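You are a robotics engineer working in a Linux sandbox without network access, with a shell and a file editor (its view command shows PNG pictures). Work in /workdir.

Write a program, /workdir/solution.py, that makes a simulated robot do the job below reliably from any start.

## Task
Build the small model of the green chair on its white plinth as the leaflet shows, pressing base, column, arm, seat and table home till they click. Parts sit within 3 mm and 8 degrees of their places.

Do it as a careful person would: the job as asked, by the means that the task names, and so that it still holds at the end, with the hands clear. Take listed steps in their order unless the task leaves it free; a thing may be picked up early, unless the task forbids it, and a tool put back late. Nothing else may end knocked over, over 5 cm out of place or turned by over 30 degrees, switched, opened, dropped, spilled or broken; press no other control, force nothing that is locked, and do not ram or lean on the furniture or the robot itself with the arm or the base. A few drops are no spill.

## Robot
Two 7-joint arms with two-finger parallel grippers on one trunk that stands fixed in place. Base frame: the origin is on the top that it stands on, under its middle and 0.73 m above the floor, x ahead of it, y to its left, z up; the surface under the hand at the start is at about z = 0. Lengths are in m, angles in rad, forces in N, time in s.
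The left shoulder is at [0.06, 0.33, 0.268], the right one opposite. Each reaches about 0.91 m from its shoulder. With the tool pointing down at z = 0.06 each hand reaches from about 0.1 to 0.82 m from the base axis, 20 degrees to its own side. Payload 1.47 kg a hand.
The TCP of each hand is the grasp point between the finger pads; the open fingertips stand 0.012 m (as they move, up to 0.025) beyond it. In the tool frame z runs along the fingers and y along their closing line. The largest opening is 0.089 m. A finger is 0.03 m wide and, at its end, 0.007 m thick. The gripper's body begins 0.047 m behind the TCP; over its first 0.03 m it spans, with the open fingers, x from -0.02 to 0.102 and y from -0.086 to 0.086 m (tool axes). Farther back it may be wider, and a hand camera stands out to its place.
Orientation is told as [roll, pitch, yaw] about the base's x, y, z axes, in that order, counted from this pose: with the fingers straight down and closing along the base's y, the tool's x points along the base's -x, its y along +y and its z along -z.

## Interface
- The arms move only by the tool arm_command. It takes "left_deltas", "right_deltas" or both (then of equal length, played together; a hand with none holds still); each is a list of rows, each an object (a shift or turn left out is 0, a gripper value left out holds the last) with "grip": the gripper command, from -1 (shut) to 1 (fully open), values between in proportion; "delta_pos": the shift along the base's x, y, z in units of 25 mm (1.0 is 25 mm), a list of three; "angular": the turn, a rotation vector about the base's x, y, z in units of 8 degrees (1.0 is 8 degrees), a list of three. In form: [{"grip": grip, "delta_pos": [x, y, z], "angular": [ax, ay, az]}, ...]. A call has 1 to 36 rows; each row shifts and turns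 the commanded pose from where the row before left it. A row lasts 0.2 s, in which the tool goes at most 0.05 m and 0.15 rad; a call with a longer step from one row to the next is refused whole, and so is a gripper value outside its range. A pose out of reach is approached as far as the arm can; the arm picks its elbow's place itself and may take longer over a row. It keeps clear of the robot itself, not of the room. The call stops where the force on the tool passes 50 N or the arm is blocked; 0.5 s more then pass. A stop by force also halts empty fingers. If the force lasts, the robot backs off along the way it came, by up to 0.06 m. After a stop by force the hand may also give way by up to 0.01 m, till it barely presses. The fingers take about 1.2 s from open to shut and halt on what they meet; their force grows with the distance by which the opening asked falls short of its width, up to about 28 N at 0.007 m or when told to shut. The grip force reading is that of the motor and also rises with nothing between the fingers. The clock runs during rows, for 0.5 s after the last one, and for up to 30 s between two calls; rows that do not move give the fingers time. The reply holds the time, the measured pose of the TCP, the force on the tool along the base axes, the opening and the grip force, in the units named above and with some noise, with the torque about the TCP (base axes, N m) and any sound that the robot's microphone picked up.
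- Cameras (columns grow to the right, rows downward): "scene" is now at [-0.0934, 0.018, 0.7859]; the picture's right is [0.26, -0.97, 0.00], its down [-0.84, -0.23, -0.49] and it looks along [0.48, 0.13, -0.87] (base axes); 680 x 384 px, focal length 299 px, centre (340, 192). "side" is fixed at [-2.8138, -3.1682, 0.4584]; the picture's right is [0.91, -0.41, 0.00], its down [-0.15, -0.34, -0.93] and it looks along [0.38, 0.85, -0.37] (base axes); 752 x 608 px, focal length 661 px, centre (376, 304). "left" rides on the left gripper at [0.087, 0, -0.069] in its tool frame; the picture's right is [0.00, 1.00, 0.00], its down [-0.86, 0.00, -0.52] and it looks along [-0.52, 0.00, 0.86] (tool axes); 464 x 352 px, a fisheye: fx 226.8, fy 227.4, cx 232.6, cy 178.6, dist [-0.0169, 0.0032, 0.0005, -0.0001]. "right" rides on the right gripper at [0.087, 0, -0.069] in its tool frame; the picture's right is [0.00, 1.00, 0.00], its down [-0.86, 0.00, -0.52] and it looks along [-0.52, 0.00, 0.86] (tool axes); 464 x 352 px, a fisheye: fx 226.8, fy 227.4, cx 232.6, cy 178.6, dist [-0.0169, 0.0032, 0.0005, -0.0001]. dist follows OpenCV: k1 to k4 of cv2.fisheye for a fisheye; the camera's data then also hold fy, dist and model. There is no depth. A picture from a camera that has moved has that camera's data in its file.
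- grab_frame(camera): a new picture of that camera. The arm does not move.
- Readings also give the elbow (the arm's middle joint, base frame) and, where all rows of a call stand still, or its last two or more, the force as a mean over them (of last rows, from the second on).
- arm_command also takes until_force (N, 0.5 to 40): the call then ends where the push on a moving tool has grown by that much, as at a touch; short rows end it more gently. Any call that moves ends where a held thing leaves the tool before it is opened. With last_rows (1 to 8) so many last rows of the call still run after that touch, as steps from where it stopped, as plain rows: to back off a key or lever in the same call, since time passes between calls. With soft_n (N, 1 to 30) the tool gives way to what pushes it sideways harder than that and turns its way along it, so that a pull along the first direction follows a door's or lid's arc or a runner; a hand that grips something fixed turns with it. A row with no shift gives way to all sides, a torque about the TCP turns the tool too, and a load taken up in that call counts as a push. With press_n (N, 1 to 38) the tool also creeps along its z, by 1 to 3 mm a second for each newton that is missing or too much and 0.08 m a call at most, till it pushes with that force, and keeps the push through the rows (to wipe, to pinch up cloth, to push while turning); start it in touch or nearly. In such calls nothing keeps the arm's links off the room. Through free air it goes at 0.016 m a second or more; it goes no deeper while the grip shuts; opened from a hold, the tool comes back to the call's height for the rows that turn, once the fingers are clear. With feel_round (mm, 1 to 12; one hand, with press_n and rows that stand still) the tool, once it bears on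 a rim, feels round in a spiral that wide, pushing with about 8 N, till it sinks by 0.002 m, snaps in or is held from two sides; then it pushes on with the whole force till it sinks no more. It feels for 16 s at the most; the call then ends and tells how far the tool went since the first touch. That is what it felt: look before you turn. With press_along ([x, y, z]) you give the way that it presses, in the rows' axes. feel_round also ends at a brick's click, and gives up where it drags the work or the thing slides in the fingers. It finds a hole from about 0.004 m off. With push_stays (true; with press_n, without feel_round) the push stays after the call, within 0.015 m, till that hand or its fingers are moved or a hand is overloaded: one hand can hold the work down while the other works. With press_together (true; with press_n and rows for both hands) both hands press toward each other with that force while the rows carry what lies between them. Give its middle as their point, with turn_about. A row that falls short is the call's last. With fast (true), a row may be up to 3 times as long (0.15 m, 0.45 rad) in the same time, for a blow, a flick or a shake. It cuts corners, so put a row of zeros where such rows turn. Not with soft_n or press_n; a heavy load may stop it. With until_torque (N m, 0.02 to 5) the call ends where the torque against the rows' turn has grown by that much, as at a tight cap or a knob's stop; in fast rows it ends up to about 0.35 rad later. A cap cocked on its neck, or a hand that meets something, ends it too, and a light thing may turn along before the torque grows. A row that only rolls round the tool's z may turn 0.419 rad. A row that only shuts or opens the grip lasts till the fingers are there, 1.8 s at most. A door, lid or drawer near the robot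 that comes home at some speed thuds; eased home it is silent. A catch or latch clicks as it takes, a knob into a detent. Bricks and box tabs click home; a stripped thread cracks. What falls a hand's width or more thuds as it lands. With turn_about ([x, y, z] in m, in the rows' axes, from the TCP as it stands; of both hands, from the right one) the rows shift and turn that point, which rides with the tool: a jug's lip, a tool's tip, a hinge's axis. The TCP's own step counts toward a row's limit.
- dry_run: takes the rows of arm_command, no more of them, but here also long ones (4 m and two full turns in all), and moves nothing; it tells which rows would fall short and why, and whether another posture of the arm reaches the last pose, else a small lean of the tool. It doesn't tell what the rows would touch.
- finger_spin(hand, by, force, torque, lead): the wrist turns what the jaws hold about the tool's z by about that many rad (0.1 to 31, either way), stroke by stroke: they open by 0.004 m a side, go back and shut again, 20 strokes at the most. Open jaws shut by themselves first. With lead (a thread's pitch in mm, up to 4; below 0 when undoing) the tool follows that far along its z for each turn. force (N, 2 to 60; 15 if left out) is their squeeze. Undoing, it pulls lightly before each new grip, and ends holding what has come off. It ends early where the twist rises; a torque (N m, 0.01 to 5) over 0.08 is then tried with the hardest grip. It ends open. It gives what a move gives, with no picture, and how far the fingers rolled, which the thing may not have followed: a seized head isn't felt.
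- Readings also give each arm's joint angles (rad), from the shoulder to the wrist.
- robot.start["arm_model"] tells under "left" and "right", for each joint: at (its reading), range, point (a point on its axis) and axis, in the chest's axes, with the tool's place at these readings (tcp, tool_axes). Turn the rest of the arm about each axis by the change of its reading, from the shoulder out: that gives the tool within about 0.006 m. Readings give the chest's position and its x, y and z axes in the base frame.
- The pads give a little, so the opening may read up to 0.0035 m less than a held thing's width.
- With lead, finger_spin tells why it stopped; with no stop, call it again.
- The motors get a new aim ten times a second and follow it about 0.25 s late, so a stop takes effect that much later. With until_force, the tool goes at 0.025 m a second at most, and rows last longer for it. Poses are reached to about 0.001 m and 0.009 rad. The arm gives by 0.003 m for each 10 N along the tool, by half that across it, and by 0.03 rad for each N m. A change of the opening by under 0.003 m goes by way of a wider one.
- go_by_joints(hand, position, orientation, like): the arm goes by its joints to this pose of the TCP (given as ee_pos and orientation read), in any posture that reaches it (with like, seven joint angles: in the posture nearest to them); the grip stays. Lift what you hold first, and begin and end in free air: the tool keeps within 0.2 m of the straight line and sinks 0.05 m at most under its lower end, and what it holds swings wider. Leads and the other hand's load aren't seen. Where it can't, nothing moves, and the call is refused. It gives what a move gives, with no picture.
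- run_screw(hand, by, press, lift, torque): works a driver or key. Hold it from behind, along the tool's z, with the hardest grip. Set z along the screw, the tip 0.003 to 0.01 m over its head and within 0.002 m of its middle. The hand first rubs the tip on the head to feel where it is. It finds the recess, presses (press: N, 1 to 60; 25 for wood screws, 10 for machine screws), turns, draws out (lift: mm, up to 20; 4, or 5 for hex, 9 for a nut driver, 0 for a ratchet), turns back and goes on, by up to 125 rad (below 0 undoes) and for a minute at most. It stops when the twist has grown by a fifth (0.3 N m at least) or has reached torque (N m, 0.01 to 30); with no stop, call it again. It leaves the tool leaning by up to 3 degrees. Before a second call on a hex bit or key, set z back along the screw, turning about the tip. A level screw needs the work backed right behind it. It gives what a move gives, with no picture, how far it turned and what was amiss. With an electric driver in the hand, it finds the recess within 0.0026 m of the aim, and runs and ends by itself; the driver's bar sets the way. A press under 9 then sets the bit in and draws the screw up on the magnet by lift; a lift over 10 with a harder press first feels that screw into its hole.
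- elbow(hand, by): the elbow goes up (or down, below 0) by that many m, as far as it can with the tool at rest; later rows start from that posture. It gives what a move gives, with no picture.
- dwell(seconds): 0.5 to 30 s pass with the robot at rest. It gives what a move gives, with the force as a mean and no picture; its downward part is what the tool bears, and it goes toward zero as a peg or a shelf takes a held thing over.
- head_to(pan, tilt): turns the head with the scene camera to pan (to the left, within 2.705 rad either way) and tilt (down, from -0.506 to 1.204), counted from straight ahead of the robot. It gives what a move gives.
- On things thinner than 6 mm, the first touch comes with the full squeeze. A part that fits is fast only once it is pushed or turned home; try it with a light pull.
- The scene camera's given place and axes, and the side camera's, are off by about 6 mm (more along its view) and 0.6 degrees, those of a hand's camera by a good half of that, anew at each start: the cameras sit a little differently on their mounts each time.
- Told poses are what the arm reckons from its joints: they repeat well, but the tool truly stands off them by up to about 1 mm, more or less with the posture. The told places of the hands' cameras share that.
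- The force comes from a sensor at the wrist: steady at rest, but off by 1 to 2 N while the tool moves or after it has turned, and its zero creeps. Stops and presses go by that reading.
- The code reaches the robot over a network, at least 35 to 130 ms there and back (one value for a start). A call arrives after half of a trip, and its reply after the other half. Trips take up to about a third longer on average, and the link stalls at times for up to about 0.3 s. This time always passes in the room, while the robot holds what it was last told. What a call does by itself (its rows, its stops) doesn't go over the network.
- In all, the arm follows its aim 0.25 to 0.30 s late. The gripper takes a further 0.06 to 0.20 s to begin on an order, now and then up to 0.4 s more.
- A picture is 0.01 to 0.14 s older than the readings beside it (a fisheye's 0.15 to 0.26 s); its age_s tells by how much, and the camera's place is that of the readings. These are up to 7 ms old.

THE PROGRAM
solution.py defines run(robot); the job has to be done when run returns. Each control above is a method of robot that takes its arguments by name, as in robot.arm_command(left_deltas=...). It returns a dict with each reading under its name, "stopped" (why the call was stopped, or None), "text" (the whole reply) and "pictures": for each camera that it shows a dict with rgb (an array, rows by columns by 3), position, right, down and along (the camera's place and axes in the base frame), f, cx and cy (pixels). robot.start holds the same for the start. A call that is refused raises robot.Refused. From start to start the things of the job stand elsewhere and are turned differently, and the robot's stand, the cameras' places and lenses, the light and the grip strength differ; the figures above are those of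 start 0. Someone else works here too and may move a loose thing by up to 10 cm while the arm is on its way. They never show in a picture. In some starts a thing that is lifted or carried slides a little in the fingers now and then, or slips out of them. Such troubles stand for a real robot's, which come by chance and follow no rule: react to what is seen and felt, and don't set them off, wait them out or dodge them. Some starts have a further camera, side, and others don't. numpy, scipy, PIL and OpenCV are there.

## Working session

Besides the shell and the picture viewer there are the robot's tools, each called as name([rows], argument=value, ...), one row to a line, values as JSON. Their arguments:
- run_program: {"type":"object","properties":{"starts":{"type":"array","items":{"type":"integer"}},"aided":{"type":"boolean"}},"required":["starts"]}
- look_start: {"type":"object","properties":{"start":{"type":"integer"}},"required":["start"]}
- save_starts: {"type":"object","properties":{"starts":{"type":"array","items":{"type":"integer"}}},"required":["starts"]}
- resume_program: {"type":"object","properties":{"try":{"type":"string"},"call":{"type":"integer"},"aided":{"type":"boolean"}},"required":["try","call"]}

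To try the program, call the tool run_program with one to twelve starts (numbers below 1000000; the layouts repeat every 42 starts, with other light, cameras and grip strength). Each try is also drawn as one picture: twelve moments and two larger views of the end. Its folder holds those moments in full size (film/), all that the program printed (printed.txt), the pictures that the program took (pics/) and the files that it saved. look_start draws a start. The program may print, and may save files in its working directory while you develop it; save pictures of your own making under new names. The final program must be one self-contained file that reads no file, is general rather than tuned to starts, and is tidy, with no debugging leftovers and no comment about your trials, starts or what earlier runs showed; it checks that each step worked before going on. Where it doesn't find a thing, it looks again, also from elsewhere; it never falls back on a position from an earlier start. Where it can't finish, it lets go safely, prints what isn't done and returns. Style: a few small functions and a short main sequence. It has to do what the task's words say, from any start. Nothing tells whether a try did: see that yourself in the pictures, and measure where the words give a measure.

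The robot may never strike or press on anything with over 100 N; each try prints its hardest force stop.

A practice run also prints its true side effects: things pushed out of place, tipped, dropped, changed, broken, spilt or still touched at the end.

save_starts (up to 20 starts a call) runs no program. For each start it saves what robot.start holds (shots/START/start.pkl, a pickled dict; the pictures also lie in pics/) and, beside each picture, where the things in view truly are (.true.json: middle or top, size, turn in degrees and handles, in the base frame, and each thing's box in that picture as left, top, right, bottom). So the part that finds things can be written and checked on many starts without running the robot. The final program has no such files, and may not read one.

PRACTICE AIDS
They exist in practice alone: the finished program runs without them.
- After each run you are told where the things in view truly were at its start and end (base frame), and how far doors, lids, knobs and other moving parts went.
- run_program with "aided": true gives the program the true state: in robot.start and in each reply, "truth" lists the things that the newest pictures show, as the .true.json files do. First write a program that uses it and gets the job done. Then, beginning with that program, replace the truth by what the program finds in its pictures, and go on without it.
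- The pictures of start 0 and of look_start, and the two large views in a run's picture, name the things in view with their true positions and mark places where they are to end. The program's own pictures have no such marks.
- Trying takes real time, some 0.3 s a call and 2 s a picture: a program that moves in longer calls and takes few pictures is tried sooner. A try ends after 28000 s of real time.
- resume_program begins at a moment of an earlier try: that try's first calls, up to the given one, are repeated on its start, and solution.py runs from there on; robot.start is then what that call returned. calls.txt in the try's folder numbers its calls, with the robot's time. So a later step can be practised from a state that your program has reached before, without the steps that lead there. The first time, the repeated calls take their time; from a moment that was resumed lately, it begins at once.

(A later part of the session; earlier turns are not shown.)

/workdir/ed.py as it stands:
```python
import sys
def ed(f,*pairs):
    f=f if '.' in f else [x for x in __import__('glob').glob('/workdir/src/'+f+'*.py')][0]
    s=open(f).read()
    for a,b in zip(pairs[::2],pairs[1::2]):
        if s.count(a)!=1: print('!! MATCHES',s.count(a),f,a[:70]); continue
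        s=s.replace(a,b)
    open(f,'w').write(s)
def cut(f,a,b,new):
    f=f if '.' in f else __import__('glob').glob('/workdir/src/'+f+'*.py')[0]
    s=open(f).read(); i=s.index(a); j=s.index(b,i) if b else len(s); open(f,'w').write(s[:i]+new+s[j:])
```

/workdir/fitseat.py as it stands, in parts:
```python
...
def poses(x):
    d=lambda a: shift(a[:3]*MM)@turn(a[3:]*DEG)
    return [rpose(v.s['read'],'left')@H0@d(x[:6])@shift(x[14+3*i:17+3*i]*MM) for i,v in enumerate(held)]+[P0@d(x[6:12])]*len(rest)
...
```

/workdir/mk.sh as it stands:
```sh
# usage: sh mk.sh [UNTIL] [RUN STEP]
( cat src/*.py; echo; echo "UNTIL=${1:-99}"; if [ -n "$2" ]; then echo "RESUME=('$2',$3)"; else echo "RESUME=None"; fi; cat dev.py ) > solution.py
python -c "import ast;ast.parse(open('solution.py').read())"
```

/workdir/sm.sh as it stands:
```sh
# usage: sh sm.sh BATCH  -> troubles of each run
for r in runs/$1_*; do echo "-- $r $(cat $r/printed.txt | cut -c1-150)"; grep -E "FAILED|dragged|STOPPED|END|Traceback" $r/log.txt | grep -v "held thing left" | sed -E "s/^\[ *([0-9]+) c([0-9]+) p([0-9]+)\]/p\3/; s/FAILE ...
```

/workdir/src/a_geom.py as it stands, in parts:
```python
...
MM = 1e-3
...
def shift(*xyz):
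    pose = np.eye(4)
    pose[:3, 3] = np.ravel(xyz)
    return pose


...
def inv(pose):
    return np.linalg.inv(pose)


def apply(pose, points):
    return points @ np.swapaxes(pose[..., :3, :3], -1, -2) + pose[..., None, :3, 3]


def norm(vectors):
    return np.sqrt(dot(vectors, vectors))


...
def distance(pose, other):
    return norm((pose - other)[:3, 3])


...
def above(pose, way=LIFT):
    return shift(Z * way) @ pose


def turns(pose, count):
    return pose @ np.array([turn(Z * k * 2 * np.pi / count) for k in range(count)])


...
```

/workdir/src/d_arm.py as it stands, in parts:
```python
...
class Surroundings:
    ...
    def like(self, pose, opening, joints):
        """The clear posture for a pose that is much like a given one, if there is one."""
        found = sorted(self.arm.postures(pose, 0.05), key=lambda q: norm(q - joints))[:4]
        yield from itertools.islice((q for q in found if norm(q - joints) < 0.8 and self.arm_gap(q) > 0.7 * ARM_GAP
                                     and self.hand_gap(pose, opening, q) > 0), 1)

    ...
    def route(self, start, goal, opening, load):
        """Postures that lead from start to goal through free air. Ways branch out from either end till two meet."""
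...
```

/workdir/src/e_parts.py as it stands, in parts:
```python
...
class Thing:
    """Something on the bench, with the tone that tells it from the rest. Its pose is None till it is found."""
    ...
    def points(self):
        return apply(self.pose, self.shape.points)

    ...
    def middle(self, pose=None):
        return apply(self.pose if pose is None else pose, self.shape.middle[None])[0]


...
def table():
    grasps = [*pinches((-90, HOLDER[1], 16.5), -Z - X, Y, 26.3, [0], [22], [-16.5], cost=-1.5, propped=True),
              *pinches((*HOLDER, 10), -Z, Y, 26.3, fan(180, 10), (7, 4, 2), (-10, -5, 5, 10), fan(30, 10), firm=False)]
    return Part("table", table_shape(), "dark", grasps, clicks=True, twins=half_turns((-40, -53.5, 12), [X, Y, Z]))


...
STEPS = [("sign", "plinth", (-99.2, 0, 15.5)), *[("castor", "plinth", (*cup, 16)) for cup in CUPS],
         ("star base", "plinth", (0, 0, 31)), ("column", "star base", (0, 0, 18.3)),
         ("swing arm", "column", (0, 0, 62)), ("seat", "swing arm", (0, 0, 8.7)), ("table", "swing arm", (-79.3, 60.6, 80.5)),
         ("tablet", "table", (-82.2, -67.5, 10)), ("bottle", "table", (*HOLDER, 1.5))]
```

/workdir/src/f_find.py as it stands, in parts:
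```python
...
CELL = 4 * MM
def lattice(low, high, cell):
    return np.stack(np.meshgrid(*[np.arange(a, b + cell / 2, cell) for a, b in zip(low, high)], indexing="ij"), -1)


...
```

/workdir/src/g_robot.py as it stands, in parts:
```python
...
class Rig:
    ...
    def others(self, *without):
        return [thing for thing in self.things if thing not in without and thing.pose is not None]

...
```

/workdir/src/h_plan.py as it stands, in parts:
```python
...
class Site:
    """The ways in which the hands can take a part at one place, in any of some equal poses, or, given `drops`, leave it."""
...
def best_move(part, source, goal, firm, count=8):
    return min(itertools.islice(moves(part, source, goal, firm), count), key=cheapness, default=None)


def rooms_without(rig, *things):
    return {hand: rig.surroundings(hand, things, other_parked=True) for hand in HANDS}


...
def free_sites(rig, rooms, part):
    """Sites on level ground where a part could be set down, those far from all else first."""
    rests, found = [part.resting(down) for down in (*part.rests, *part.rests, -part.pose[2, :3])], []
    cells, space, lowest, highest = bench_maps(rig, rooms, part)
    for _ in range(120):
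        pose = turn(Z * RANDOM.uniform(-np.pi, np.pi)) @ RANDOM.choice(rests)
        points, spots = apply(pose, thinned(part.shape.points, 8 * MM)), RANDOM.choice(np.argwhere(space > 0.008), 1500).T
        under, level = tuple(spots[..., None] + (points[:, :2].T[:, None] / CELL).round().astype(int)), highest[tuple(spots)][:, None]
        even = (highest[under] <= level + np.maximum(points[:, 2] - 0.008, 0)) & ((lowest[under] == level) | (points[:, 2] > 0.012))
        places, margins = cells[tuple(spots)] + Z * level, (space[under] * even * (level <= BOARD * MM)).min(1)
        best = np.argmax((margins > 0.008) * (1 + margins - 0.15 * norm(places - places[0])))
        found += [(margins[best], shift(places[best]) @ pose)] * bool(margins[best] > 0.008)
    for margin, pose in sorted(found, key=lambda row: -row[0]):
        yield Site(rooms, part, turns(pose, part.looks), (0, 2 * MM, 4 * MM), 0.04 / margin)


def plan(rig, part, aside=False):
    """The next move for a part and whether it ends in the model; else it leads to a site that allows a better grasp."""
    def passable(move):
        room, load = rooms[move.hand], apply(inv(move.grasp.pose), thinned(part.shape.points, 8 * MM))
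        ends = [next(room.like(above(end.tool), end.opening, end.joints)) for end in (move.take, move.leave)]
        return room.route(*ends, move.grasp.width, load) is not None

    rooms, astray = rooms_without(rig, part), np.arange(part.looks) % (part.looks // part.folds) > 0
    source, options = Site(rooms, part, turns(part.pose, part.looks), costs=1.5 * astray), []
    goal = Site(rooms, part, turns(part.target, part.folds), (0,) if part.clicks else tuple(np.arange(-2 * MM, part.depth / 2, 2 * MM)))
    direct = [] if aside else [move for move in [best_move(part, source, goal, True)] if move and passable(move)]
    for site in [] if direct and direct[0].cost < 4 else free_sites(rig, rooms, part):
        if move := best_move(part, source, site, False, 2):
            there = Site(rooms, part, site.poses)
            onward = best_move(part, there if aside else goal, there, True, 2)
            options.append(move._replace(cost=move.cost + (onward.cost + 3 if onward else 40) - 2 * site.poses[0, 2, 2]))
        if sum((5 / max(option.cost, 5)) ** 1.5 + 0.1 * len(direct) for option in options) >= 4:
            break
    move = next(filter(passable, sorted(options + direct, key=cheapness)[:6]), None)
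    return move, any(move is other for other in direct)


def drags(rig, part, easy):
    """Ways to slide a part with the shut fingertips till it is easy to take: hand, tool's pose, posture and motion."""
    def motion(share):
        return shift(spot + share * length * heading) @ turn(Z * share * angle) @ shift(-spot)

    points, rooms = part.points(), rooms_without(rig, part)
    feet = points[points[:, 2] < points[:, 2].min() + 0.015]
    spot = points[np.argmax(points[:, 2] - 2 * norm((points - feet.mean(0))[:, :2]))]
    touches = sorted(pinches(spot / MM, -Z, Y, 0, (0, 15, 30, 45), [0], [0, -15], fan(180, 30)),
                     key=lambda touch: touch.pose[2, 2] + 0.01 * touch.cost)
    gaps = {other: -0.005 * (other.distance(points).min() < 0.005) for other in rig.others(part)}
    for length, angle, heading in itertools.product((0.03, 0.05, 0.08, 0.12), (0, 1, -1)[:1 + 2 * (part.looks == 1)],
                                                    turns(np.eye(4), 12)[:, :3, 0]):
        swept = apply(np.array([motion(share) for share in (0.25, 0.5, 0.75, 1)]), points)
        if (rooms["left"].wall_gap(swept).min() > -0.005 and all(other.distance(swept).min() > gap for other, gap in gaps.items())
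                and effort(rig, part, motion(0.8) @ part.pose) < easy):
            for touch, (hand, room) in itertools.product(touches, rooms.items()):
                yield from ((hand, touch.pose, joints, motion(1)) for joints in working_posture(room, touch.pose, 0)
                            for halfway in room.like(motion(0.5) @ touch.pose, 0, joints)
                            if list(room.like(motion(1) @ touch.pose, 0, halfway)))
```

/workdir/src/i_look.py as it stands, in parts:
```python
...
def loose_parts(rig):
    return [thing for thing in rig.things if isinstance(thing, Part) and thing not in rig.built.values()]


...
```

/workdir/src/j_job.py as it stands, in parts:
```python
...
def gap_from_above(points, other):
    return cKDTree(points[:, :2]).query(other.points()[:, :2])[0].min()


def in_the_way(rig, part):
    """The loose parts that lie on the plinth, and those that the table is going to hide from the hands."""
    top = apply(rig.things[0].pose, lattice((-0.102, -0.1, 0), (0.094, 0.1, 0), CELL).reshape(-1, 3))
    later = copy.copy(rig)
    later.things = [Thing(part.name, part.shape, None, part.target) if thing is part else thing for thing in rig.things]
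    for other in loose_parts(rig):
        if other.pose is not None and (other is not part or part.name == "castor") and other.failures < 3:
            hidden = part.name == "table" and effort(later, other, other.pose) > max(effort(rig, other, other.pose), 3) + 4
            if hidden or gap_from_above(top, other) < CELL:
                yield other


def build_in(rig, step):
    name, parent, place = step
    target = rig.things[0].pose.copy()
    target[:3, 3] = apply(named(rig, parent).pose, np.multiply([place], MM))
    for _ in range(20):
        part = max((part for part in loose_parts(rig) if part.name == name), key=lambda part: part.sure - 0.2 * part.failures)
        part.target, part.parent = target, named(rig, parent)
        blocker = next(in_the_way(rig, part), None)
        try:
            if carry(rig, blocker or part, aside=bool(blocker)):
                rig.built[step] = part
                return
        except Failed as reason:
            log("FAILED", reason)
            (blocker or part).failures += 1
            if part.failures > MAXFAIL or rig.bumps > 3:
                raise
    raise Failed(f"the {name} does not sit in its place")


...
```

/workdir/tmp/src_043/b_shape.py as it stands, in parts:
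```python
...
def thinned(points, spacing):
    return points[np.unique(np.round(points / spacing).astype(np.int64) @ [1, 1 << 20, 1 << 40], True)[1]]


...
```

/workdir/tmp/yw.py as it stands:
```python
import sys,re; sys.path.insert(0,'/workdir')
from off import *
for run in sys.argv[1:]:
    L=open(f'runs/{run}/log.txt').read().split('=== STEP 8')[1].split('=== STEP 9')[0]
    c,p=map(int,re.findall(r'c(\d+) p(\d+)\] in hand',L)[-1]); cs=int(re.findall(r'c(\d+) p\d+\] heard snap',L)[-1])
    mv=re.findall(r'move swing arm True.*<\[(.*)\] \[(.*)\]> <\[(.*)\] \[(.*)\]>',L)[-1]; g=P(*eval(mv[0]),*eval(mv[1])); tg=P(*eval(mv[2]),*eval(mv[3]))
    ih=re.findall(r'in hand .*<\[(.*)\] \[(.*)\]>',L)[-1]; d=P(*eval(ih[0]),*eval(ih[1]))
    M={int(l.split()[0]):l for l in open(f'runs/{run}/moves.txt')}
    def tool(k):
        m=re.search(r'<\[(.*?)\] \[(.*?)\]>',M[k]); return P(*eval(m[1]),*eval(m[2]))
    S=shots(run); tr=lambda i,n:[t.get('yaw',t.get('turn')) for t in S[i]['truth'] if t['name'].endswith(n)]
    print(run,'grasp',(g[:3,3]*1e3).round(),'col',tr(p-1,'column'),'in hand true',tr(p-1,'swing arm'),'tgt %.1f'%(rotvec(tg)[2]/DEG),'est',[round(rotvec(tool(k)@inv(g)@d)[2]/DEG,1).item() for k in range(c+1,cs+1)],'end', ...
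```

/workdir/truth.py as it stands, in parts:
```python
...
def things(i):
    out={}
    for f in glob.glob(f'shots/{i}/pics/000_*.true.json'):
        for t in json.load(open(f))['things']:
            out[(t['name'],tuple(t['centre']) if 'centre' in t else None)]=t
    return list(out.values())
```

```bash
cd /workdir && export OMP_NUM_THREADS=1 && python - <<'E'
from ed import *
cut('h','def plan(','def drags','''def passable(rooms, part, move):
    room, load = rooms[move.hand], apply(inv(move.grasp.pose), thinned(part.shape.points, 8 * MM))
    ends = [next(room.like(above(end.tool), end.opening, end.joints)) for end in (move.take, move.leave)]
    return room.route(*ends, move.grasp.width, load) is not None


def plan(rig, part, aside=False, stopovers=True):
    """The next move for a part and whether it ends in the model; else it leads to a site that allows a better grasp."""
    rooms, astray = rooms_without(rig, part), np.arange(part.looks) % (part.looks // part.folds) > 0
    source, options = Site(rooms, part, turns(part.pose, part.looks), costs=1.5 * astray), []
    goal = Site(rooms, part, turns(part.target, part.folds), (0,) if part.clicks else tuple(np.arange(-2 * MM, part.depth / 2, 2 * MM)))
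    direct = [] if aside else [move for move in [best_move(part, source, goal, True)] if move and passable(rooms, part, move)]
    for site in free_sites(rig, rooms, part) if stopovers and not (direct and direct[0].cost < 4) else []:
        if move := best_move(part, source, site, False, 2):
            there = Site(rooms, part, site.poses)
            onward = best_move(part, there if aside else goal, there, True, 2)
            options.append(move._replace(cost=move.cost + (onward.cost + 3 if onward else 40) - 2 * site.poses[0, 2, 2]))
        if sum((5 / max(option.cost, 5)) ** 1.5 + 0.1 * len(direct) for option in options) >= 4:
            break
    move = next((move for move in sorted(options + direct, key=cheapness)[:6] if passable(rooms, part, move)), None)
    return move, any(move is other for other in direct)


''')
ed('h','''        found += [(margins[best], shift(places[best]) @ pose)] * bool(margins[best] > 0.008)
    for margin, pose in sorted(found, key=lambda row: -row[0]):
        yield Site(rooms, part, turns(pose, part.looks), (0, 2 * MM, 4 * MM), 0.04 / margin)''','''        if margins[best] > 0.008:
            found.append((0.04 / margins[best] + 2 * norm(places[best] - part.middle()), shift(places[best]) @ pose))
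    for cost, pose in sorted(found, key=lambda row: row[0]):
        yield Site(rooms, part, turns(pose, part.looks), (0, 2 * MM, 4 * MM), cost)''','those far from all else first','near and roomy ones first')
cut('j','def in_the_way','def build_in','''def hidden_by(rig, table, part):
    """Whether the table, once built in, would keep a part that goes on it from being brought straight there."""
    later = copy.copy(rig)
    later.things = rig.others(table) + [Thing("table", table.shape, None, table.target)]
    part.target = next(table.target @ shift(np.multiply(place, MM)) for name, _, place in STEPS if name == part.name)
    near = gap_from_above(later.things[-1].points(), part) < 0.09 and rig.model.distance(part.points()).min() < 0
    return near and not plan(later, part, stopovers=False)[1]


def in_the_way(rig, part):
    """The loose parts that lie on the plinth, and those that the table is going to hide from the hands."""
    top = apply(rig.things[0].pose, lattice((-0.102, -0.1, 0), (0.094, 0.1, 0), CELL).reshape(-1, 3))
    for other in loose_parts(rig):
        if other.pose is not None and (other is not part or part.name == "castor") and other.failures < 3:
            if gap_from_above(top, other) < CELL or part.name == "table" and hidden_by(rig, part, other):
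                yield other


''')
E
python tmp/yw.py 048_start{3,5,6,9,13}; grep -h "felt" runs/048*/log.txt | grep -v start10 | sed -E "s/^\[.*p([0-9]+)\] //; s/, / /g; s/stopped in row [0-9]+ \(.*hand\): //; s/([0-9]\.[0-9])[0-9]+/\1/g" | cut -c1-110 | sed -n '14,50p'; sh mk.sh
```

```text
048_start3 grasp [-24.  18.  26.] col [-90.0] in hand true [-90.0] tgt -0.1 est [-0.0, -0.0] end [-90.0]
048_start5 grasp [-24.  18.  26.] col [90.0] in hand true [-90.0] tgt 0.0 est [-0.4, -0.4, 0.1, 0.1, 0.1] end [-90.0]
048_start6 grasp [-21.  16.  28.] col [0.0] in hand true [-91.0] tgt -0.1 est [0.0, 0.1] end [-90.0]
048_start9 grasp [-24.  18.  26.] col [0.0] in hand true [-90.0] tgt -0.1 est [0.1, 0.2] end [-91.0]
048_start13 grasp [-24.  18.  26.] col [-1.0] in hand true [-90.0] tgt -0.2 est [-0.2, -0.2, -0.3] end [-90.0]
felt 2 [0.6 0.2 1.5] [-0.0 -0.0 0.1] [0.3 0.2 1.5] it sank and bears again or is held from two sides; the comm
felt 2 [-0.0 -0.4 1.0] [-0.3 -0.3 -0.0] [0.6 0.1 0.6] it sank and bears again or is held from two sides; the c
felt 2 [-0.4 -2.7 -1.1] [0.6 -0.5 -0.0] [-0.1 0.5 0.7] it sank and bears again or is held from two sides; the 
felt 2 [-0.1 -1.0 0.0] [0.2 -0.0 0.0] [0.1 -0.3 0.9] it sank and bears again or is held from two sides; the co
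felt 1 [0.6 -3.2 24.7] [0.1 -0.0 -0.3] [0.2 0.2 0.8] it sank and bears again or is held from two sides; the co
felt 3 [0.3 -1.1 -0.2] [0.3 -0.0 0.1] [-0.6 3.2 -0.5] it sank and bears again or is held from two sides; the c
felt 2 [-0.2 -0.7 0.2] [-0.2 0.0 -0.0] [0.0 -0.3 1.4] it sank and bears again or is held from two sides; the c
felt 2 [0.5 -0.6 1.1] [0.1 -0.6 0.2] [-0.2 0.1 1.1] it sank and bears again or is held from two sides; the com
felt 2 [1.3 2.0 0.8] [-0.6 0.1 -0.1] [-0.3 -0.6 1.6] it sank and bears again or is held from two sides; the co
felt 2 [-0.4 -0.5 0.9] [-0.1 -0.4 -0.1] [-0.8 1.2 0.3] it sank and bears again or is held from two sides; the 
felt 2 [0.1 0.3 0.4] [0.1 -0.2 -0.3] [0.5 0.2 0.7] it sank and bears again or is held from two sides; the comm
felt 2 [-0.8 -1.3 2.4] [0.4 -0.2 -0.0] [-0.2 0.5 0.2] it sank and bears again or is held from two sides; the c
felt 2 [1.5 2.6 0.5] [-1.3 0.0 -1.2] [-0.7 -7.3 3.7] None
felt 2 [-0.5 -1.6 -0.0] [0.7 -0.8 -0.2] [-0.4 0.6 0.5] it sank and bears again or is held from two sides; the 
felt 1 [0.3 -1.3 2.3] [0.0 -0.1 0.0] [0.1 -0.1 1.1] it sank and bears again or is held from two sides; the com
felt 1 [1.4 -1.9 1.3] [0.0 -0.0 0.2] [0.0 -0.1 0.7] it sank and bears again or is held from two sides; the com
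felt 1 [1.2 1.8 -1.4] [-0.3 0.1 0.1] [0.1 -0.6 0.4] it sank and bears again or is held from two sides; the com
felt 2 [1.0 0.9 1.3] [0.0 0.0 0.2] [-0.2 0.0 1.1] it sank and bears again or is held from two sides; the comma
felt 2 [-0.6 2.7 3.2] [-1.0 0.0 0.5] [0.2 -5.7 3.9] None
felt 2 [0.8 -5.0 4.5] [-0.2 0.3 0.1] [0.9 -0.5 2.4] None
felt 2 [0.3 1.6 2.4] [-0.4 -0.1 0.1] [-0.2 -0.7 1.4] it sank and bears again or is held from two sides; the co
felt 2 [2.3 1.8 1.2] [-0.0 0.6 -0.0] [-0.4 -0.2 1.1] it sank and bears again or is held from two sides; the co
felt 1 [1.3 1.8 -1.1] [-0.4 0.3 0.5] [-0.8 -0.9 1.4] it sank and bears again or is held from two sides; the co
felt 2 [0.6 0.7 0.7] [-0.1 -0.0 0.8] [-0.7 -0.8 1.3] it sank and bears again or is held from two sides; the co
felt 2 [1.8 0.8 2.6] [-0.8 0.3 0.5] [-0.3 -1.0 0.7] it sank and bears again or is held from two sides; the com
felt 2 [0.1 0.5 2.6] [-0.3 -0.0 1.2] [0.2 0.6 2.6] None
felt 2 [-1.8 -0.8 3.7] [0.1 -0.1 -0.0] [-0.5 1.2 0.6] it sank and bears again or is held from two sides; the c
felt 2 [-2.0 0.8 2.8] [-0.2 -0.4 -0.0] [0.4 0.2 0.6] it sank and bears again or is held from two sides; the co
felt 2 [-1.8 3.1 3.7] [-0.7 -1.3 -0.1] [0.8 0.0 0.6] it sank and bears again or is held from two sides; the co
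felt 2 [-0.5 1.7 2.0] [0.1 -0.1 0.0] [-0.3 0.9 0.4] it sank and bears again or is held from two sides; the com
felt 1 [1.2 0.2 0.4] [-0.0 -0.0 0.2] [0.5 0.5 0.3] it sank and bears again or is held from two sides; the comm
felt 1 [1.4 1.6 -1.1] [0.0 0.0 0.7] [0.1 -1.4 0.6] it sank and bears again or is held from two sides; the comm
felt 2 [-0.3 -0.4 -0.7] [-0.0 -0.4 0.0] [0.3 0.1 1.5] it sank and bears again or is held from two sides; the c
```

run_program(starts=[15,21,23,24,27,30,31], aided=true)

```text
start 15: the program ran to its end; ended at 1840 s after 1001 calls; force stops 0; side effects: none; picture: runs/049_start15/film.png
truly, at the start (base frame, m): model castor middle [0.228, 0.026, 0.025], turned -150.0 degrees; model castor middle [0.239, 0.114, 0.026], turned 119.0 degrees; model castor middle [0.177, 0.033, 0.011], turned 63.0 degrees; model castor middle [0.154, -0.114, 0.011], turned -5.0 degrees; model castor middle [0.191, 0.078, 0.011], turned 140.0 degrees; model tablet middle [0.276, -0.074, 0.03], turned -87.0 degrees; model bottle middle [0.178, -0.148, 0.023], turned -17.0 degrees; model sign middle [0.228, -0.076, 0.027], turned -87.0 degrees; model star base middle [0.462, -0.175, 0.022], turned -86.0 degrees; model column middle [0.324, 0.419, 0.051], turned -90.0 degrees; model swing arm middle [0.455, 0.428, 0.055], turned -35.0 degrees; model seat middle [0.366, 0.14, 0.075], turned -142.0 degrees; model table middle [0.279, -0.203, 0.027], turned -87.0 degrees; board marker middle [0.342, -0.339, 0.071], turned -90.0 degrees; lamp post middle [0.434, -0.401, 0.097], turned -90.0 degrees; model parts board middle [0.361, 0.349, 0.014], turned -90.0 degrees
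truly, at the end (base frame, m): model castor middle [0.434, 0.18, 0.027], turned 25.0 degrees; model tablet middle [0.248, 0.099, 0.219], turned -90.0 degrees; model bottle middle [0.226, 0.161, 0.217], turned 62.0 degrees; model sign middle [0.31, 0.105, 0.031], turned -90.0 degrees; model star base middle [0.411, 0.111, 0.054], turned -18.0 degrees; model swing arm middle [0.37, 0.133, 0.155], turned -90.0 degrees; model seat middle [0.414, 0.104, 0.18], turned -90.0 degrees; model table middle [0.276, 0.112, 0.2], turned -90.0 degrees; lamp post middle [0.434, -0.401, 0.097], turned -90.0 degrees
truly, parts that move: display table bottle holder slides from 0 (shut) to 86 (open) mm: 0 at the start, 0 to 0 on the way, 0 at the end

start 21: the program ran to its end; ended at 1714 s after 946 calls; force stops 0; side effects: none; picture: runs/049_start21/film.png
truly, at the start (base frame, m): model castor middle [0.201, 0.107, 0.011], turned 78.0 degrees; model castor middle [0.286, 0.012, 0.008], turned 86.0 degrees; model castor middle [0.147, -0.004, 0.011], turned -55.0 degrees; model castor middle [0.141, 0.188, 0.011], turned -81.0 degrees; model castor middle [0.227, 0.072, 0.024], turned 25.0 degrees; model tablet middle [0.276, -0.086, 0.03], turned -90.0 degrees; model bottle middle [0.158, -0.176, 0.023], turned 171.0 degrees; model sign middle [0.228, -0.086, 0.027], turned -90.0 degrees; model star base middle [0.442, -0.131, 0.022], turned -90.0 degrees; model column middle [0.324, 0.419, 0.051], turned -90.0 degrees; model swing arm middle [0.245, 0.387, 0.055], turned -110.0 degrees; model seat middle [0.41, 0.217, 0.075], turned 159.0 degrees; model table middle [0.272, -0.215, 0.027], turned -90.0 degrees; model parts board middle [0.361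, 0.349, 0.014], turned -90.0 degrees; leaflet middle [0.635, 0.104, 0.133], turned -90.0 degrees; model table rest middle [0.274, -0.168, 0.014], turned -90.0 degrees
truly, at the end (base frame, m): model tablet middle [0.248, 0.098, 0.219], turned -90.0 degrees; model bottle middle [0.227, 0.161, 0.217], turned 129.0 degrees; model sign middle [0.31, 0.104, 0.031], turned -91.0 degrees; model star base middle [0.411, 0.111, 0.054], turned -18.0 degrees; model swing arm middle [0.37, 0.134, 0.155], turned -90.0 degrees; model seat middle [0.414, 0.104, 0.18], turned -91.0 degrees; model table middle [0.277, 0.113, 0.2], turned -90.0 degrees; lamp post middle [0.434, -0.401, 0.097], turned -90.0 degrees
truly, parts that move: display table bottle holder slides from 0 (shut) to 86 (open) mm: 0 at the start, 0 to 0 on the way, 0 at the end

start 23: the program ran to its end; ended at 1447 s after 761 calls; force stops 0; side effects: none; picture: runs/049_start23/film.png
truly, at the start (base frame, m): model castor middle [0.195, 0.254, 0.011], turned 169.0 degrees; model castor middle [0.298, 0.469, 0.011], turned 0.0 degrees; model castor middle [0.256, 0.155, 0.011], turned -88.0 degrees; model castor middle [0.177, 0.201, 0.011], turned 23.0 degrees; model castor middle [0.141, 0.11, 0.011], turned 94.0 degrees; model tablet middle [0.252, -0.082, 0.03], turned -93.0 degrees; model bottle middle [0.141, -0.09, 0.023], turned 156.0 degrees; model sign middle [0.204, -0.079, 0.027], turned -93.0 degrees; model star base middle [0.417, -0.156, 0.022], turned -93.0 degrees; model column middle [0.324, 0.419, 0.051], turned -90.0 degrees; model swing arm middle [0.231, 0.322, 0.015], turned 15.0 degrees; model seat middle [0.459, 0.063, 0.074], turned 18.0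 degrees; model table middle [0.24, -0.211, 0.027], turned -93.0 degrees; leaflet middle [0.635, 0.104, 0.133], turned -90.0 degrees; castor strip middle [0.231, 0.112, 0.007], turned -77.0 degrees; model parts board middle [0.361, 0.349, 0.014], turned -90.0 degrees
truly, at the end (base frame, m): model castor middle [0.488, 0.105, 0.027], turned -89.0 degrees; model castor middle [0.534, 0.23, 0.008], turned -171.0 degrees; model castor middle [0.344, 0.151, 0.027], turned 3.0 degrees; model castor middle [0.433, 0.181, 0.027], turned 134.0 degrees; model tablet middle [0.252, -0.082, 0.03], turned -93.0 degrees; model sign middle [0.31, 0.104, 0.031], turned -90.0 degrees; model star base middle [0.417, -0.156, 0.022], turned -93.0 degrees; model column middle [0.382, 0.361, 0.051], turned -12.0 degrees; model swing arm middle [0.231, 0.322, 0.015], turned 15.0 degrees; model seat middle [0.577, -0.252, 0.058], turned 103.0 degrees; model table middle [0.24, -0.211, 0.027], turned -93.0 degrees; lamp post middle [0.434, -0.401, 0.097], turned -90.0 degrees
truly, parts that move: display table bottle holder slides from 0 (shut) to 86 (open) mm: 0 at the start, 0 to 0 on the way, 0 at the end
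Stopped, as the castor slipped out of the fingers. Not built in: castor, star base, column, swing arm, seat, table, tablet, bottle

start 24: the program ran to its end; ended at 1491 s after 827 calls; force stops 0; side effects: none; picture: runs/049_start24/film.png
truly, at the start (base frame, m): model castor middle [0.304, 0.225, 0.011], turned 53.0 degrees; model castor middle [0.181, 0.269, 0.011], turned -78.0 degrees; model castor middle [0.189, 0.07, 0.011], turned -155.0 degrees; model castor middle [0.174, 0.198, 0.011], turned -98.0 degrees; model castor middle [0.137, -0.057, 0.011], turned -12.0 degrees; model tablet middle [0.272, -0.068, 0.03], turned -89.0 degrees; model bottle middle [0.166, -0.147, 0.023], turned 96.0 degrees; model sign middle [0.224, -0.069, 0.027], turned -89.0 degrees; model star base middle [0.433, -0.149, 0.022], turned -92.0 degrees; model column middle [0.324, 0.424, 0.051], turned -87.0 degrees; model swing arm middle [0.179, 0.339, 0.015], turned 169.0 degrees; model seat middle [0.451, 0.144, 0.075], turned 174.0 degrees; model table middle [0.27, -0.197, 0.027], turned -89.0 degrees; leaflet middle [0.634, 0.038, 0.133], turned -90.0 degrees; model parts board middle [0.365, 0.356, 0.014], turned -87.0 degrees; model table rest middle [0.271, -0.15, 0.014], turned -89.0 degrees
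truly, at the end (base frame, m): model castor middle [0.489, 0.105, 0.027], turned 6.0 degrees; model castor middle [0.344, 0.151, 0.027], turned -130.0 degrees; model castor middle [0.345, 0.057, 0.027], turned -20.0 degrees; model tablet middle [0.247, 0.099, 0.219], turned -90.0 degrees; model bottle middle [0.225, 0.159, 0.217], turned 37.0 degrees; model sign middle [0.31, 0.104, 0.031], turned -90.0 degrees; model star base middle [0.403, 0.1, 0.054], turned 126.0 degrees; model swing arm middle [0.37, 0.133, 0.155], turned -90.0 degrees; model seat middle [0.414, 0.104, 0.18], turned -90.0 degrees; model table middle [0.276, 0.111, 0.2], turned -90.0 degrees; lamp post middle [0.434, -0.401, 0.097], turned -90.0 degrees

start 27: the program ran to its end; ended at 1850 s after 978 calls; force stops 0; side effects: none; picture: runs/049_start27/film.png
truly, at the start (base frame, m): model castor middle [0.132, -0.043, 0.011], turned 83.0 degrees; model castor middle [0.288, 0.188, 0.011], turned 85.0 degrees; model castor middle [0.413, 0.228, 0.011], turned 3.0 degrees; model castor middle [0.171, 0.346, 0.011], turned -9.0 degrees; model castor middle [0.151, 0.174, 0.011], turned -86.0 degrees; model tablet middle [0.236, -0.12, 0.03], turned -89.0 degrees; model bottle middle [0.253, 0.143, 0.023], turned -57.0 degrees; model sign middle [0.188, -0.121, 0.027], turned -89.0 degrees; model star base middle [0.396, -0.114, 0.022], turned -92.0 degrees; model column middle [0.34, 0.439, 0.051], turned -90.0 degrees; model swing arm middle [0.247, 0.076, 0.016], turned -40.0 degrees; model seat middle [0.445, 0.359, 0.077], turned -90.0 degrees; model table middle [0.233, -0.25, 0.027], turned -89.0 degrees; leaflet middle [0.635, 0.104, 0.133], turned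 -90.0 degrees; model parts board middle [0.377, 0.369, 0.014], turned -90.0 degrees; castor strip middle [0.219, 0.114, 0.007], turned -93.0 degrees
truly, at the end (base frame, m): model tablet middle [0.248, 0.095, 0.219], turned -90.0 degrees; model bottle middle [0.225, 0.16, 0.217], turned -11.0 degrees; model sign middle [0.31, 0.104, 0.031], turned 90.0 degrees; model star base middle [0.403, 0.099, 0.054], turned 127.0 degrees; model swing arm middle [0.37, 0.133, 0.155], turned -90.0 degrees; model seat middle [0.414, 0.104, 0.18], turned -90.0 degrees; model table middle [0.276, 0.111, 0.2], turned -90.0 degrees; lamp post middle [0.434, -0.401, 0.097], turned -90.0 degrees
truly, parts that move: display table bottle holder slides from 0 (shut) to 86 (open) mm: 0 at the start, 0 to 0 on the way, 0 at the end

start 30: the program ran to its end; ended at 2082 s after 1086 calls; force stops 0; side effects: none; picture: runs/049_start30/film.png
truly, at the start (base frame, m): model castor middle [0.195, 0.212, 0.008], turned 84.0 degrees; model castor middle [0.135, 0.256, 0.011], turned 108.0 degrees; model castor middle [0.137, 0.123, 0.011], turned 92.0 degrees; model castor middle [0.214, 0.319, 0.011], turned 90.0 degrees; model castor middle [0.2, 0.409, 0.011], turned 49.0 degrees; model tablet middle [0.276, 0.114, 0.03], turned -90.0 degrees; model bottle middle [0.358, 0.178, 0.023], turned 168.0 degrees; model sign middle [0.228, 0.114, 0.027], turned -90.0 degrees; model star base middle [0.442, 0.069, 0.022], turned -90.0 degrees; model column middle [0.324, 0.619, 0.051], turned -90.0 degrees; model swing arm middle [0.092, 0.461, 0.043], turned -89.0 degrees; model seat middle [0.447, 0.429, 0.07], turned -158.0 degrees; model table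 middle [0.272, -0.015, 0.027], turned -90.0 degrees; model parts board middle [0.361, 0.549, 0.014], turned -90.0 degrees; board marker middle [0.342, -0.139, 0.071], turned -90.0 degrees; lamp post middle [0.434, -0.201, 0.097], turned -90.0 degrees
truly, at the end (base frame, m): model castor middle [0.489, 0.304, 0.027], turned -56.0 degrees; model castor middle [0.345, 0.351, 0.027], turned 46.0 degrees; model castor middle [0.434, 0.38, 0.027], turned 76.0 degrees; model tablet middle [0.25, 0.3, 0.219], turned -90.0 degrees; model bottle middle [0.227, 0.363, 0.217], turned 72.0 degrees; model sign middle [0.31, 0.304, 0.031], turned -90.0 degrees; model star base middle [0.403, 0.3, 0.054], turned 126.0 degrees; model column middle [0.409, 0.304, 0.089], turned 0.0 degrees; model swing arm middle [0.371, 0.334, 0.155], turned -92.0 degrees; model seat middle [0.414, 0.304, 0.18], turned -90.0 degrees; model table middle [0.278, 0.314, 0.2], turned -90.0 degrees; leaflet middle [0.59, -0.521, 0.2], turned -90.0 degrees
truly, parts that move: display table bottle holder slides from 0 (shut) to 86 (open) mm: 0 at the start, 0 to 0 on the way, 0 at the end

start 31: the program ran to its end; ended at 2035 s after 1104 calls; force stops 0; side effects: none; picture: runs/049_start31/film.png
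truly, at the start (base frame, m): model castor middle [0.173, 0.131, 0.011], turned 21.0 degrees; model castor middle [0.158, 0.374, 0.011], turned 128.0 degrees; model castor middle [0.185, 0.189, 0.011], turned -10.0 degrees; model castor middle [0.165, 0.255, 0.011], turned -180.0 degrees; model castor middle [0.223, 0.385, 0.026], turned -78.0 degrees; model tablet middle [0.276, 0.114, 0.03], turned -90.0 degrees; model bottle middle [0.427, 0.175, 0.023], turned -104.0 degrees; model sign middle [0.228, 0.114, 0.027], turned -90.0 degrees; model star base middle [0.442, 0.069, 0.022], turned -90.0 degrees; model column middle [0.329, 0.626, 0.051], turned -86.0 degrees; model swing arm middle [0.093, 0.477, 0.043], turned -178.0 degrees; model seat middle [0.41, 0.484, 0.07], turned 100.0 degrees; model table middle [0.207, 0.001, 0.017], turned 179.0 degrees; board marker middle [0.342, -0.139, 0.071], turned -90.0 degrees; model table rest middle [0.274, 0.032, 0.014], turned -90.0 degrees; lamp post middle [0.434, -0.201, 0.097], turned -90.0 degrees
truly, at the end (base frame, m): model castor middle [0.489, 0.304, 0.027], turned -112.0 degrees; model castor middle [0.433, 0.38, 0.027], turned -164.0 degrees; model castor middle [0.344, 0.351, 0.027], turned 143.0 degrees; model tablet middle [0.248, 0.298, 0.219], turned -90.0 degrees; model bottle middle [0.226, 0.36, 0.217], turned -75.0 degrees; model sign middle [0.31, 0.304, 0.031], turned -90.0 degrees; model star base middle [0.403, 0.3, 0.054], turned 126.0 degrees; model column middle [0.409, 0.304, 0.089], turned 0.0 degrees; model swing arm middle [0.37, 0.333, 0.155], turned -90.0 degrees; model seat middle [0.414, 0.304, 0.18], turned -90.0 degrees; model table middle [0.276, 0.311, 0.2], turned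 -90.0 degrees; leaflet middle [0.59, -0.521, 0.2], turned -90.0 degrees
truly, parts that move: display table bottle holder slides from 0 (shut) to 86 (open) mm: 0 at the start, 0 to 0 on the way, 0 at the end
```

```bash
cd /workdir && sh sm.sh 049
```

```text
-- runs/049_start15 
p133 table slipped;p155 bottle slipped;p186 bottle is nowhere to be seen;p200 END cpu 283.7;
-- runs/049_start21 
p80 fingers did not close on the castor;p89 castor does not stay in its place;p183 END cpu 212.5;
-- runs/049_start23 Stopped, as the castor slipped out of the fingers. Not built in: castor, star base, column, swing arm, seat, table, tablet, bottle
p93 castor slipped;p126 castor is nowhere to be seen;p131 something is in the way to the castor;p151 castor is nowhere to be seen;p156 something is in the way to the castor;p161 something is in the way to the castor;p166 castor slipped;p166 END cpu 452.7;
-- runs/049_start24 
p35 seat slipped;p138 tablet slipped;p162 END cpu 188.5;
-- runs/049_start27 
p181 END cpu 244.8;
-- runs/049_start30 
p73 fingers did not close on the castor;p96 castor does not go into its place;p199 END cpu 268.6;
-- runs/049_start31 
p55 castor does not stay in its place;p154 something is in the way to the table;p197 END cpu 260.3;
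```

```bash
cd /workdir && wc -l src/* && cat mk.sh && cat dev.py && sh sm.sh 049 | head -60
```

```text
  102 src/a_geom.py
  127 src/b_shape.py
  206 src/c_view.py
  213 src/d_arm.py
  233 src/e_parts.py
  263 src/f_find.py
  148 src/g_robot.py
  151 src/h_plan.py
  125 src/i_look.py
  251 src/j_job.py
 1819 total
# usage: sh mk.sh [UNTIL] [RUN STEP]
( cat src/*.py; echo; echo "UNTIL=${1:-99}"; if [ -n "$2" ]; then echo "RESUME=('$2',$3)"; else echo "RESUME=None"; fi; cat dev.py ) > solution.py
python -c "import ast;ast.parse(open('solution.py').read())"


# ---------------------------------------------------------------- development aids (stripped from the final file)
import pickle, time, os
cv2.setNumThreads(1)
_T0=time.time(); _LOG=open('log.txt','w'); _SHOTS=open('shots.pkl','wb'); _N=[0,0]; _CALLS=open('moves.txt','w')
def _f(x):
    if isinstance(x,np.ndarray) and x.shape==(4,4): return '<%s %s>'%(np.round(x[:3,3]*1e3,1).tolist(),np.round(rotvec(x)/DEG,1).tolist())
    if isinstance(x,np.ndarray): return str(np.round(x,3).tolist())
    if isinstance(x,(float,np.floating)): return '%.4g'%x
    return str(x)
def log(*a): print('[%4.0f c%d p%d]'%(time.time()-_T0,*_N),*map(_f,a),file=_LOG,flush=True)
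_call,_view=Rig.call,Rig.view
def _dcall(s,control,**k):
    q0=s.joints(k['hand']) if control=='go_by_joints' else None
    _N[0]+=1; r=_call(s,control,**k)
    if q0 is not None and abs(s.joints(k['hand'])-k['like']).max()>.4: log('POSTURE OFF',k['hand'],q0,np.array(k['like']),s.joints(k['hand']))
    if r and 'until_force' not in k and 'press_n' not in k: log('STOPPED',control,r)
    h=k.get('hand') or ('left' if 'left_deltas' in k else 'right'); print(_N[0],control,h,_f(s.pose(h)),_f(s.force(h)),'w%.1f'%(s.opening(h)*1e3),{x:y for x,y in k.items() if x in('until_force','press_n','feel_round')},r or '',file=_CALLS,flush=True)
    if s.reading.get('heard'): log('heard',s.reading['heard'])
    return r
def _dview(s,hand,picture):
    pickle.dump(dict(hand=hand,pic=picture,truth=_TR[0],read={k:v for k,v in s.reading.items() if k not in('pictures','truth')}),_SHOTS); _SHOTS.flush()
    v=_view(s,hand,picture); v.n=_N[1]; _N[1]+=1; s.truth=_TR[0] or []; return v
Rig.call,Rig.view=_dcall,_dview
_TR=[None]
class _Proxy:
    def __init__(s,r): s.r=r
    def __getattr__(s,k): return getattr(s.r,k)
    def grab_frame(s,camera):
        r=s.r.grab_frame(camera=camera); _N[0]+=1; _TR[0]=r.get('truth'); return r
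_build,_survey=build_in,survey
def _state(rig): return dict(things=rig.things,cameras=rig.cameras,walls=rig.walls,parked=rig.parked,model=rig.model)
class _P(pickle.Pickler):
    def persistent_id(s,o): return o.__name__ if isinstance(o,type) and globals().get(o.__name__) is o and o.__name__ in('Thing','Part','Shape','Camera','Grasp','View') else None
class _U(pickle.Unpickler):
    def persistent_load(s,n): return globals()[n]
_STEP=[0]
def build_in(rig,*a):
    k=STEPS.index(a[0])
    log('=== STEP',k,a[0][0],'cpu',time.process_time()); _P(open(f'state{k}.pkl','wb')).dump([(t.name,t.pose,t.shape if t.tone is None else None,{x:getattr(t,x) for x in('sure','target') if hasattr(t,x)}|{'step':[STEPS.index(s) for s,p in rig.built.items() if p is t]}) for t in rig.things]+[{x:y for x,y in _state(rig).items() if x!='things'}])
    if k>=UNTIL: raise Failed('dev stop')
    return _build(rig,*a)
def restore(rig,run,k):
    *T,d=_U(open(f'/workdir/runs/{run}/state{k}.pkl','rb')).load(); rig.__dict__.update(d)
    fresh=[Thing("plinth", plinth_shape(), "white")]+fixtures()+kit(); rig.things=[]
    for name,pose,shape,extra in T:
        t=Thing(name,shape,None) if shape else fresh.pop([f.name for f in fresh].index(name)); t.pose=pose; t.__dict__.update(extra); rig.things.append(t); rig.built.update({STEPS[k]:t for k in t.step})
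def survey(rig):
    if not RESUME: return _survey(rig)
    restore(rig,*RESUME)
if RESUME:
    def _init(s,robot,_i=Rig.__init__):
        st=robot.start; s0=pickle.load(open('/workdir/shots/0/start.pkl','rb'))
        if 'left_ee_pos' not in st: st.update(robot.dwell(seconds=.5))
        st['pictures']=s0['pictures']; st.setdefault('arm_model',s0['arm_model']); st.setdefault('chest position',s0['chest position']); _i(s,robot)
    Rig.__init__=_init
_run=run
def run(robot):
    try: _run(_Proxy(robot))
    except Exception:
        import traceback; log(traceback.format_exc()); print(traceback.format_exc()[-600:])
    log('END cpu',time.process_time())
def lean(T): return '%d°'%round(np.arccos(np.clip(-T[2,2],-1,1))/DEG)
def vs_truth(rig,part):
    c=[t for t in rig.truth if t['name'].endswith(part.name)]
    if not c: return '-'
    c=min(c,key=lambda c:norm(c['centre']-part.middle())); P=min(turns(part.pose,part.folds),key=lambda P:norm(c['centre']-part.middle(P)))
    return '%s t%d/%d'%(np.round((part.middle(P)-c['centre'])*1e3,1).tolist(),np.arccos(np.clip(P[2,2],-1,1))/DEG,c.get('tilt',0))
MAXFAIL=6
-- runs/049_start15 
p133 table slipped;p155 bottle slipped;p186 bottle is nowhere to be seen;p200 END cpu 283.7;
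-- runs/049_start21 
p80 fingers did not close on the castor;p89 castor does not stay in its place;p183 END cpu 212.5;
-- runs/049_start23 Stopped, as the castor slipped out of the fingers. Not built in: castor, star base, column, swing arm, seat, table, tablet, bottle
p93 castor slipped;p126 castor is nowhere to be seen;p131 something is in the way to the castor;p151 castor is nowhere to be seen;p156 something is in the way to the castor;p161 something is in the way to the castor;p166 castor slipped;p166 END cpu 452.7;
-- runs/049_start24 
p35 seat slipped;p138 tablet slipped;p162 END cpu 188.5;
-- runs/049_start27 
p181 END cpu 244.8;
-- runs/049_start30 
p73 fingers did not close on the castor;p96 castor does not go into its place;p199 END cpu 268.6;
-- runs/049_start31 
p55 castor does not stay in its place;p154 something is in the way to the table;p197 END cpu 260.3;
```

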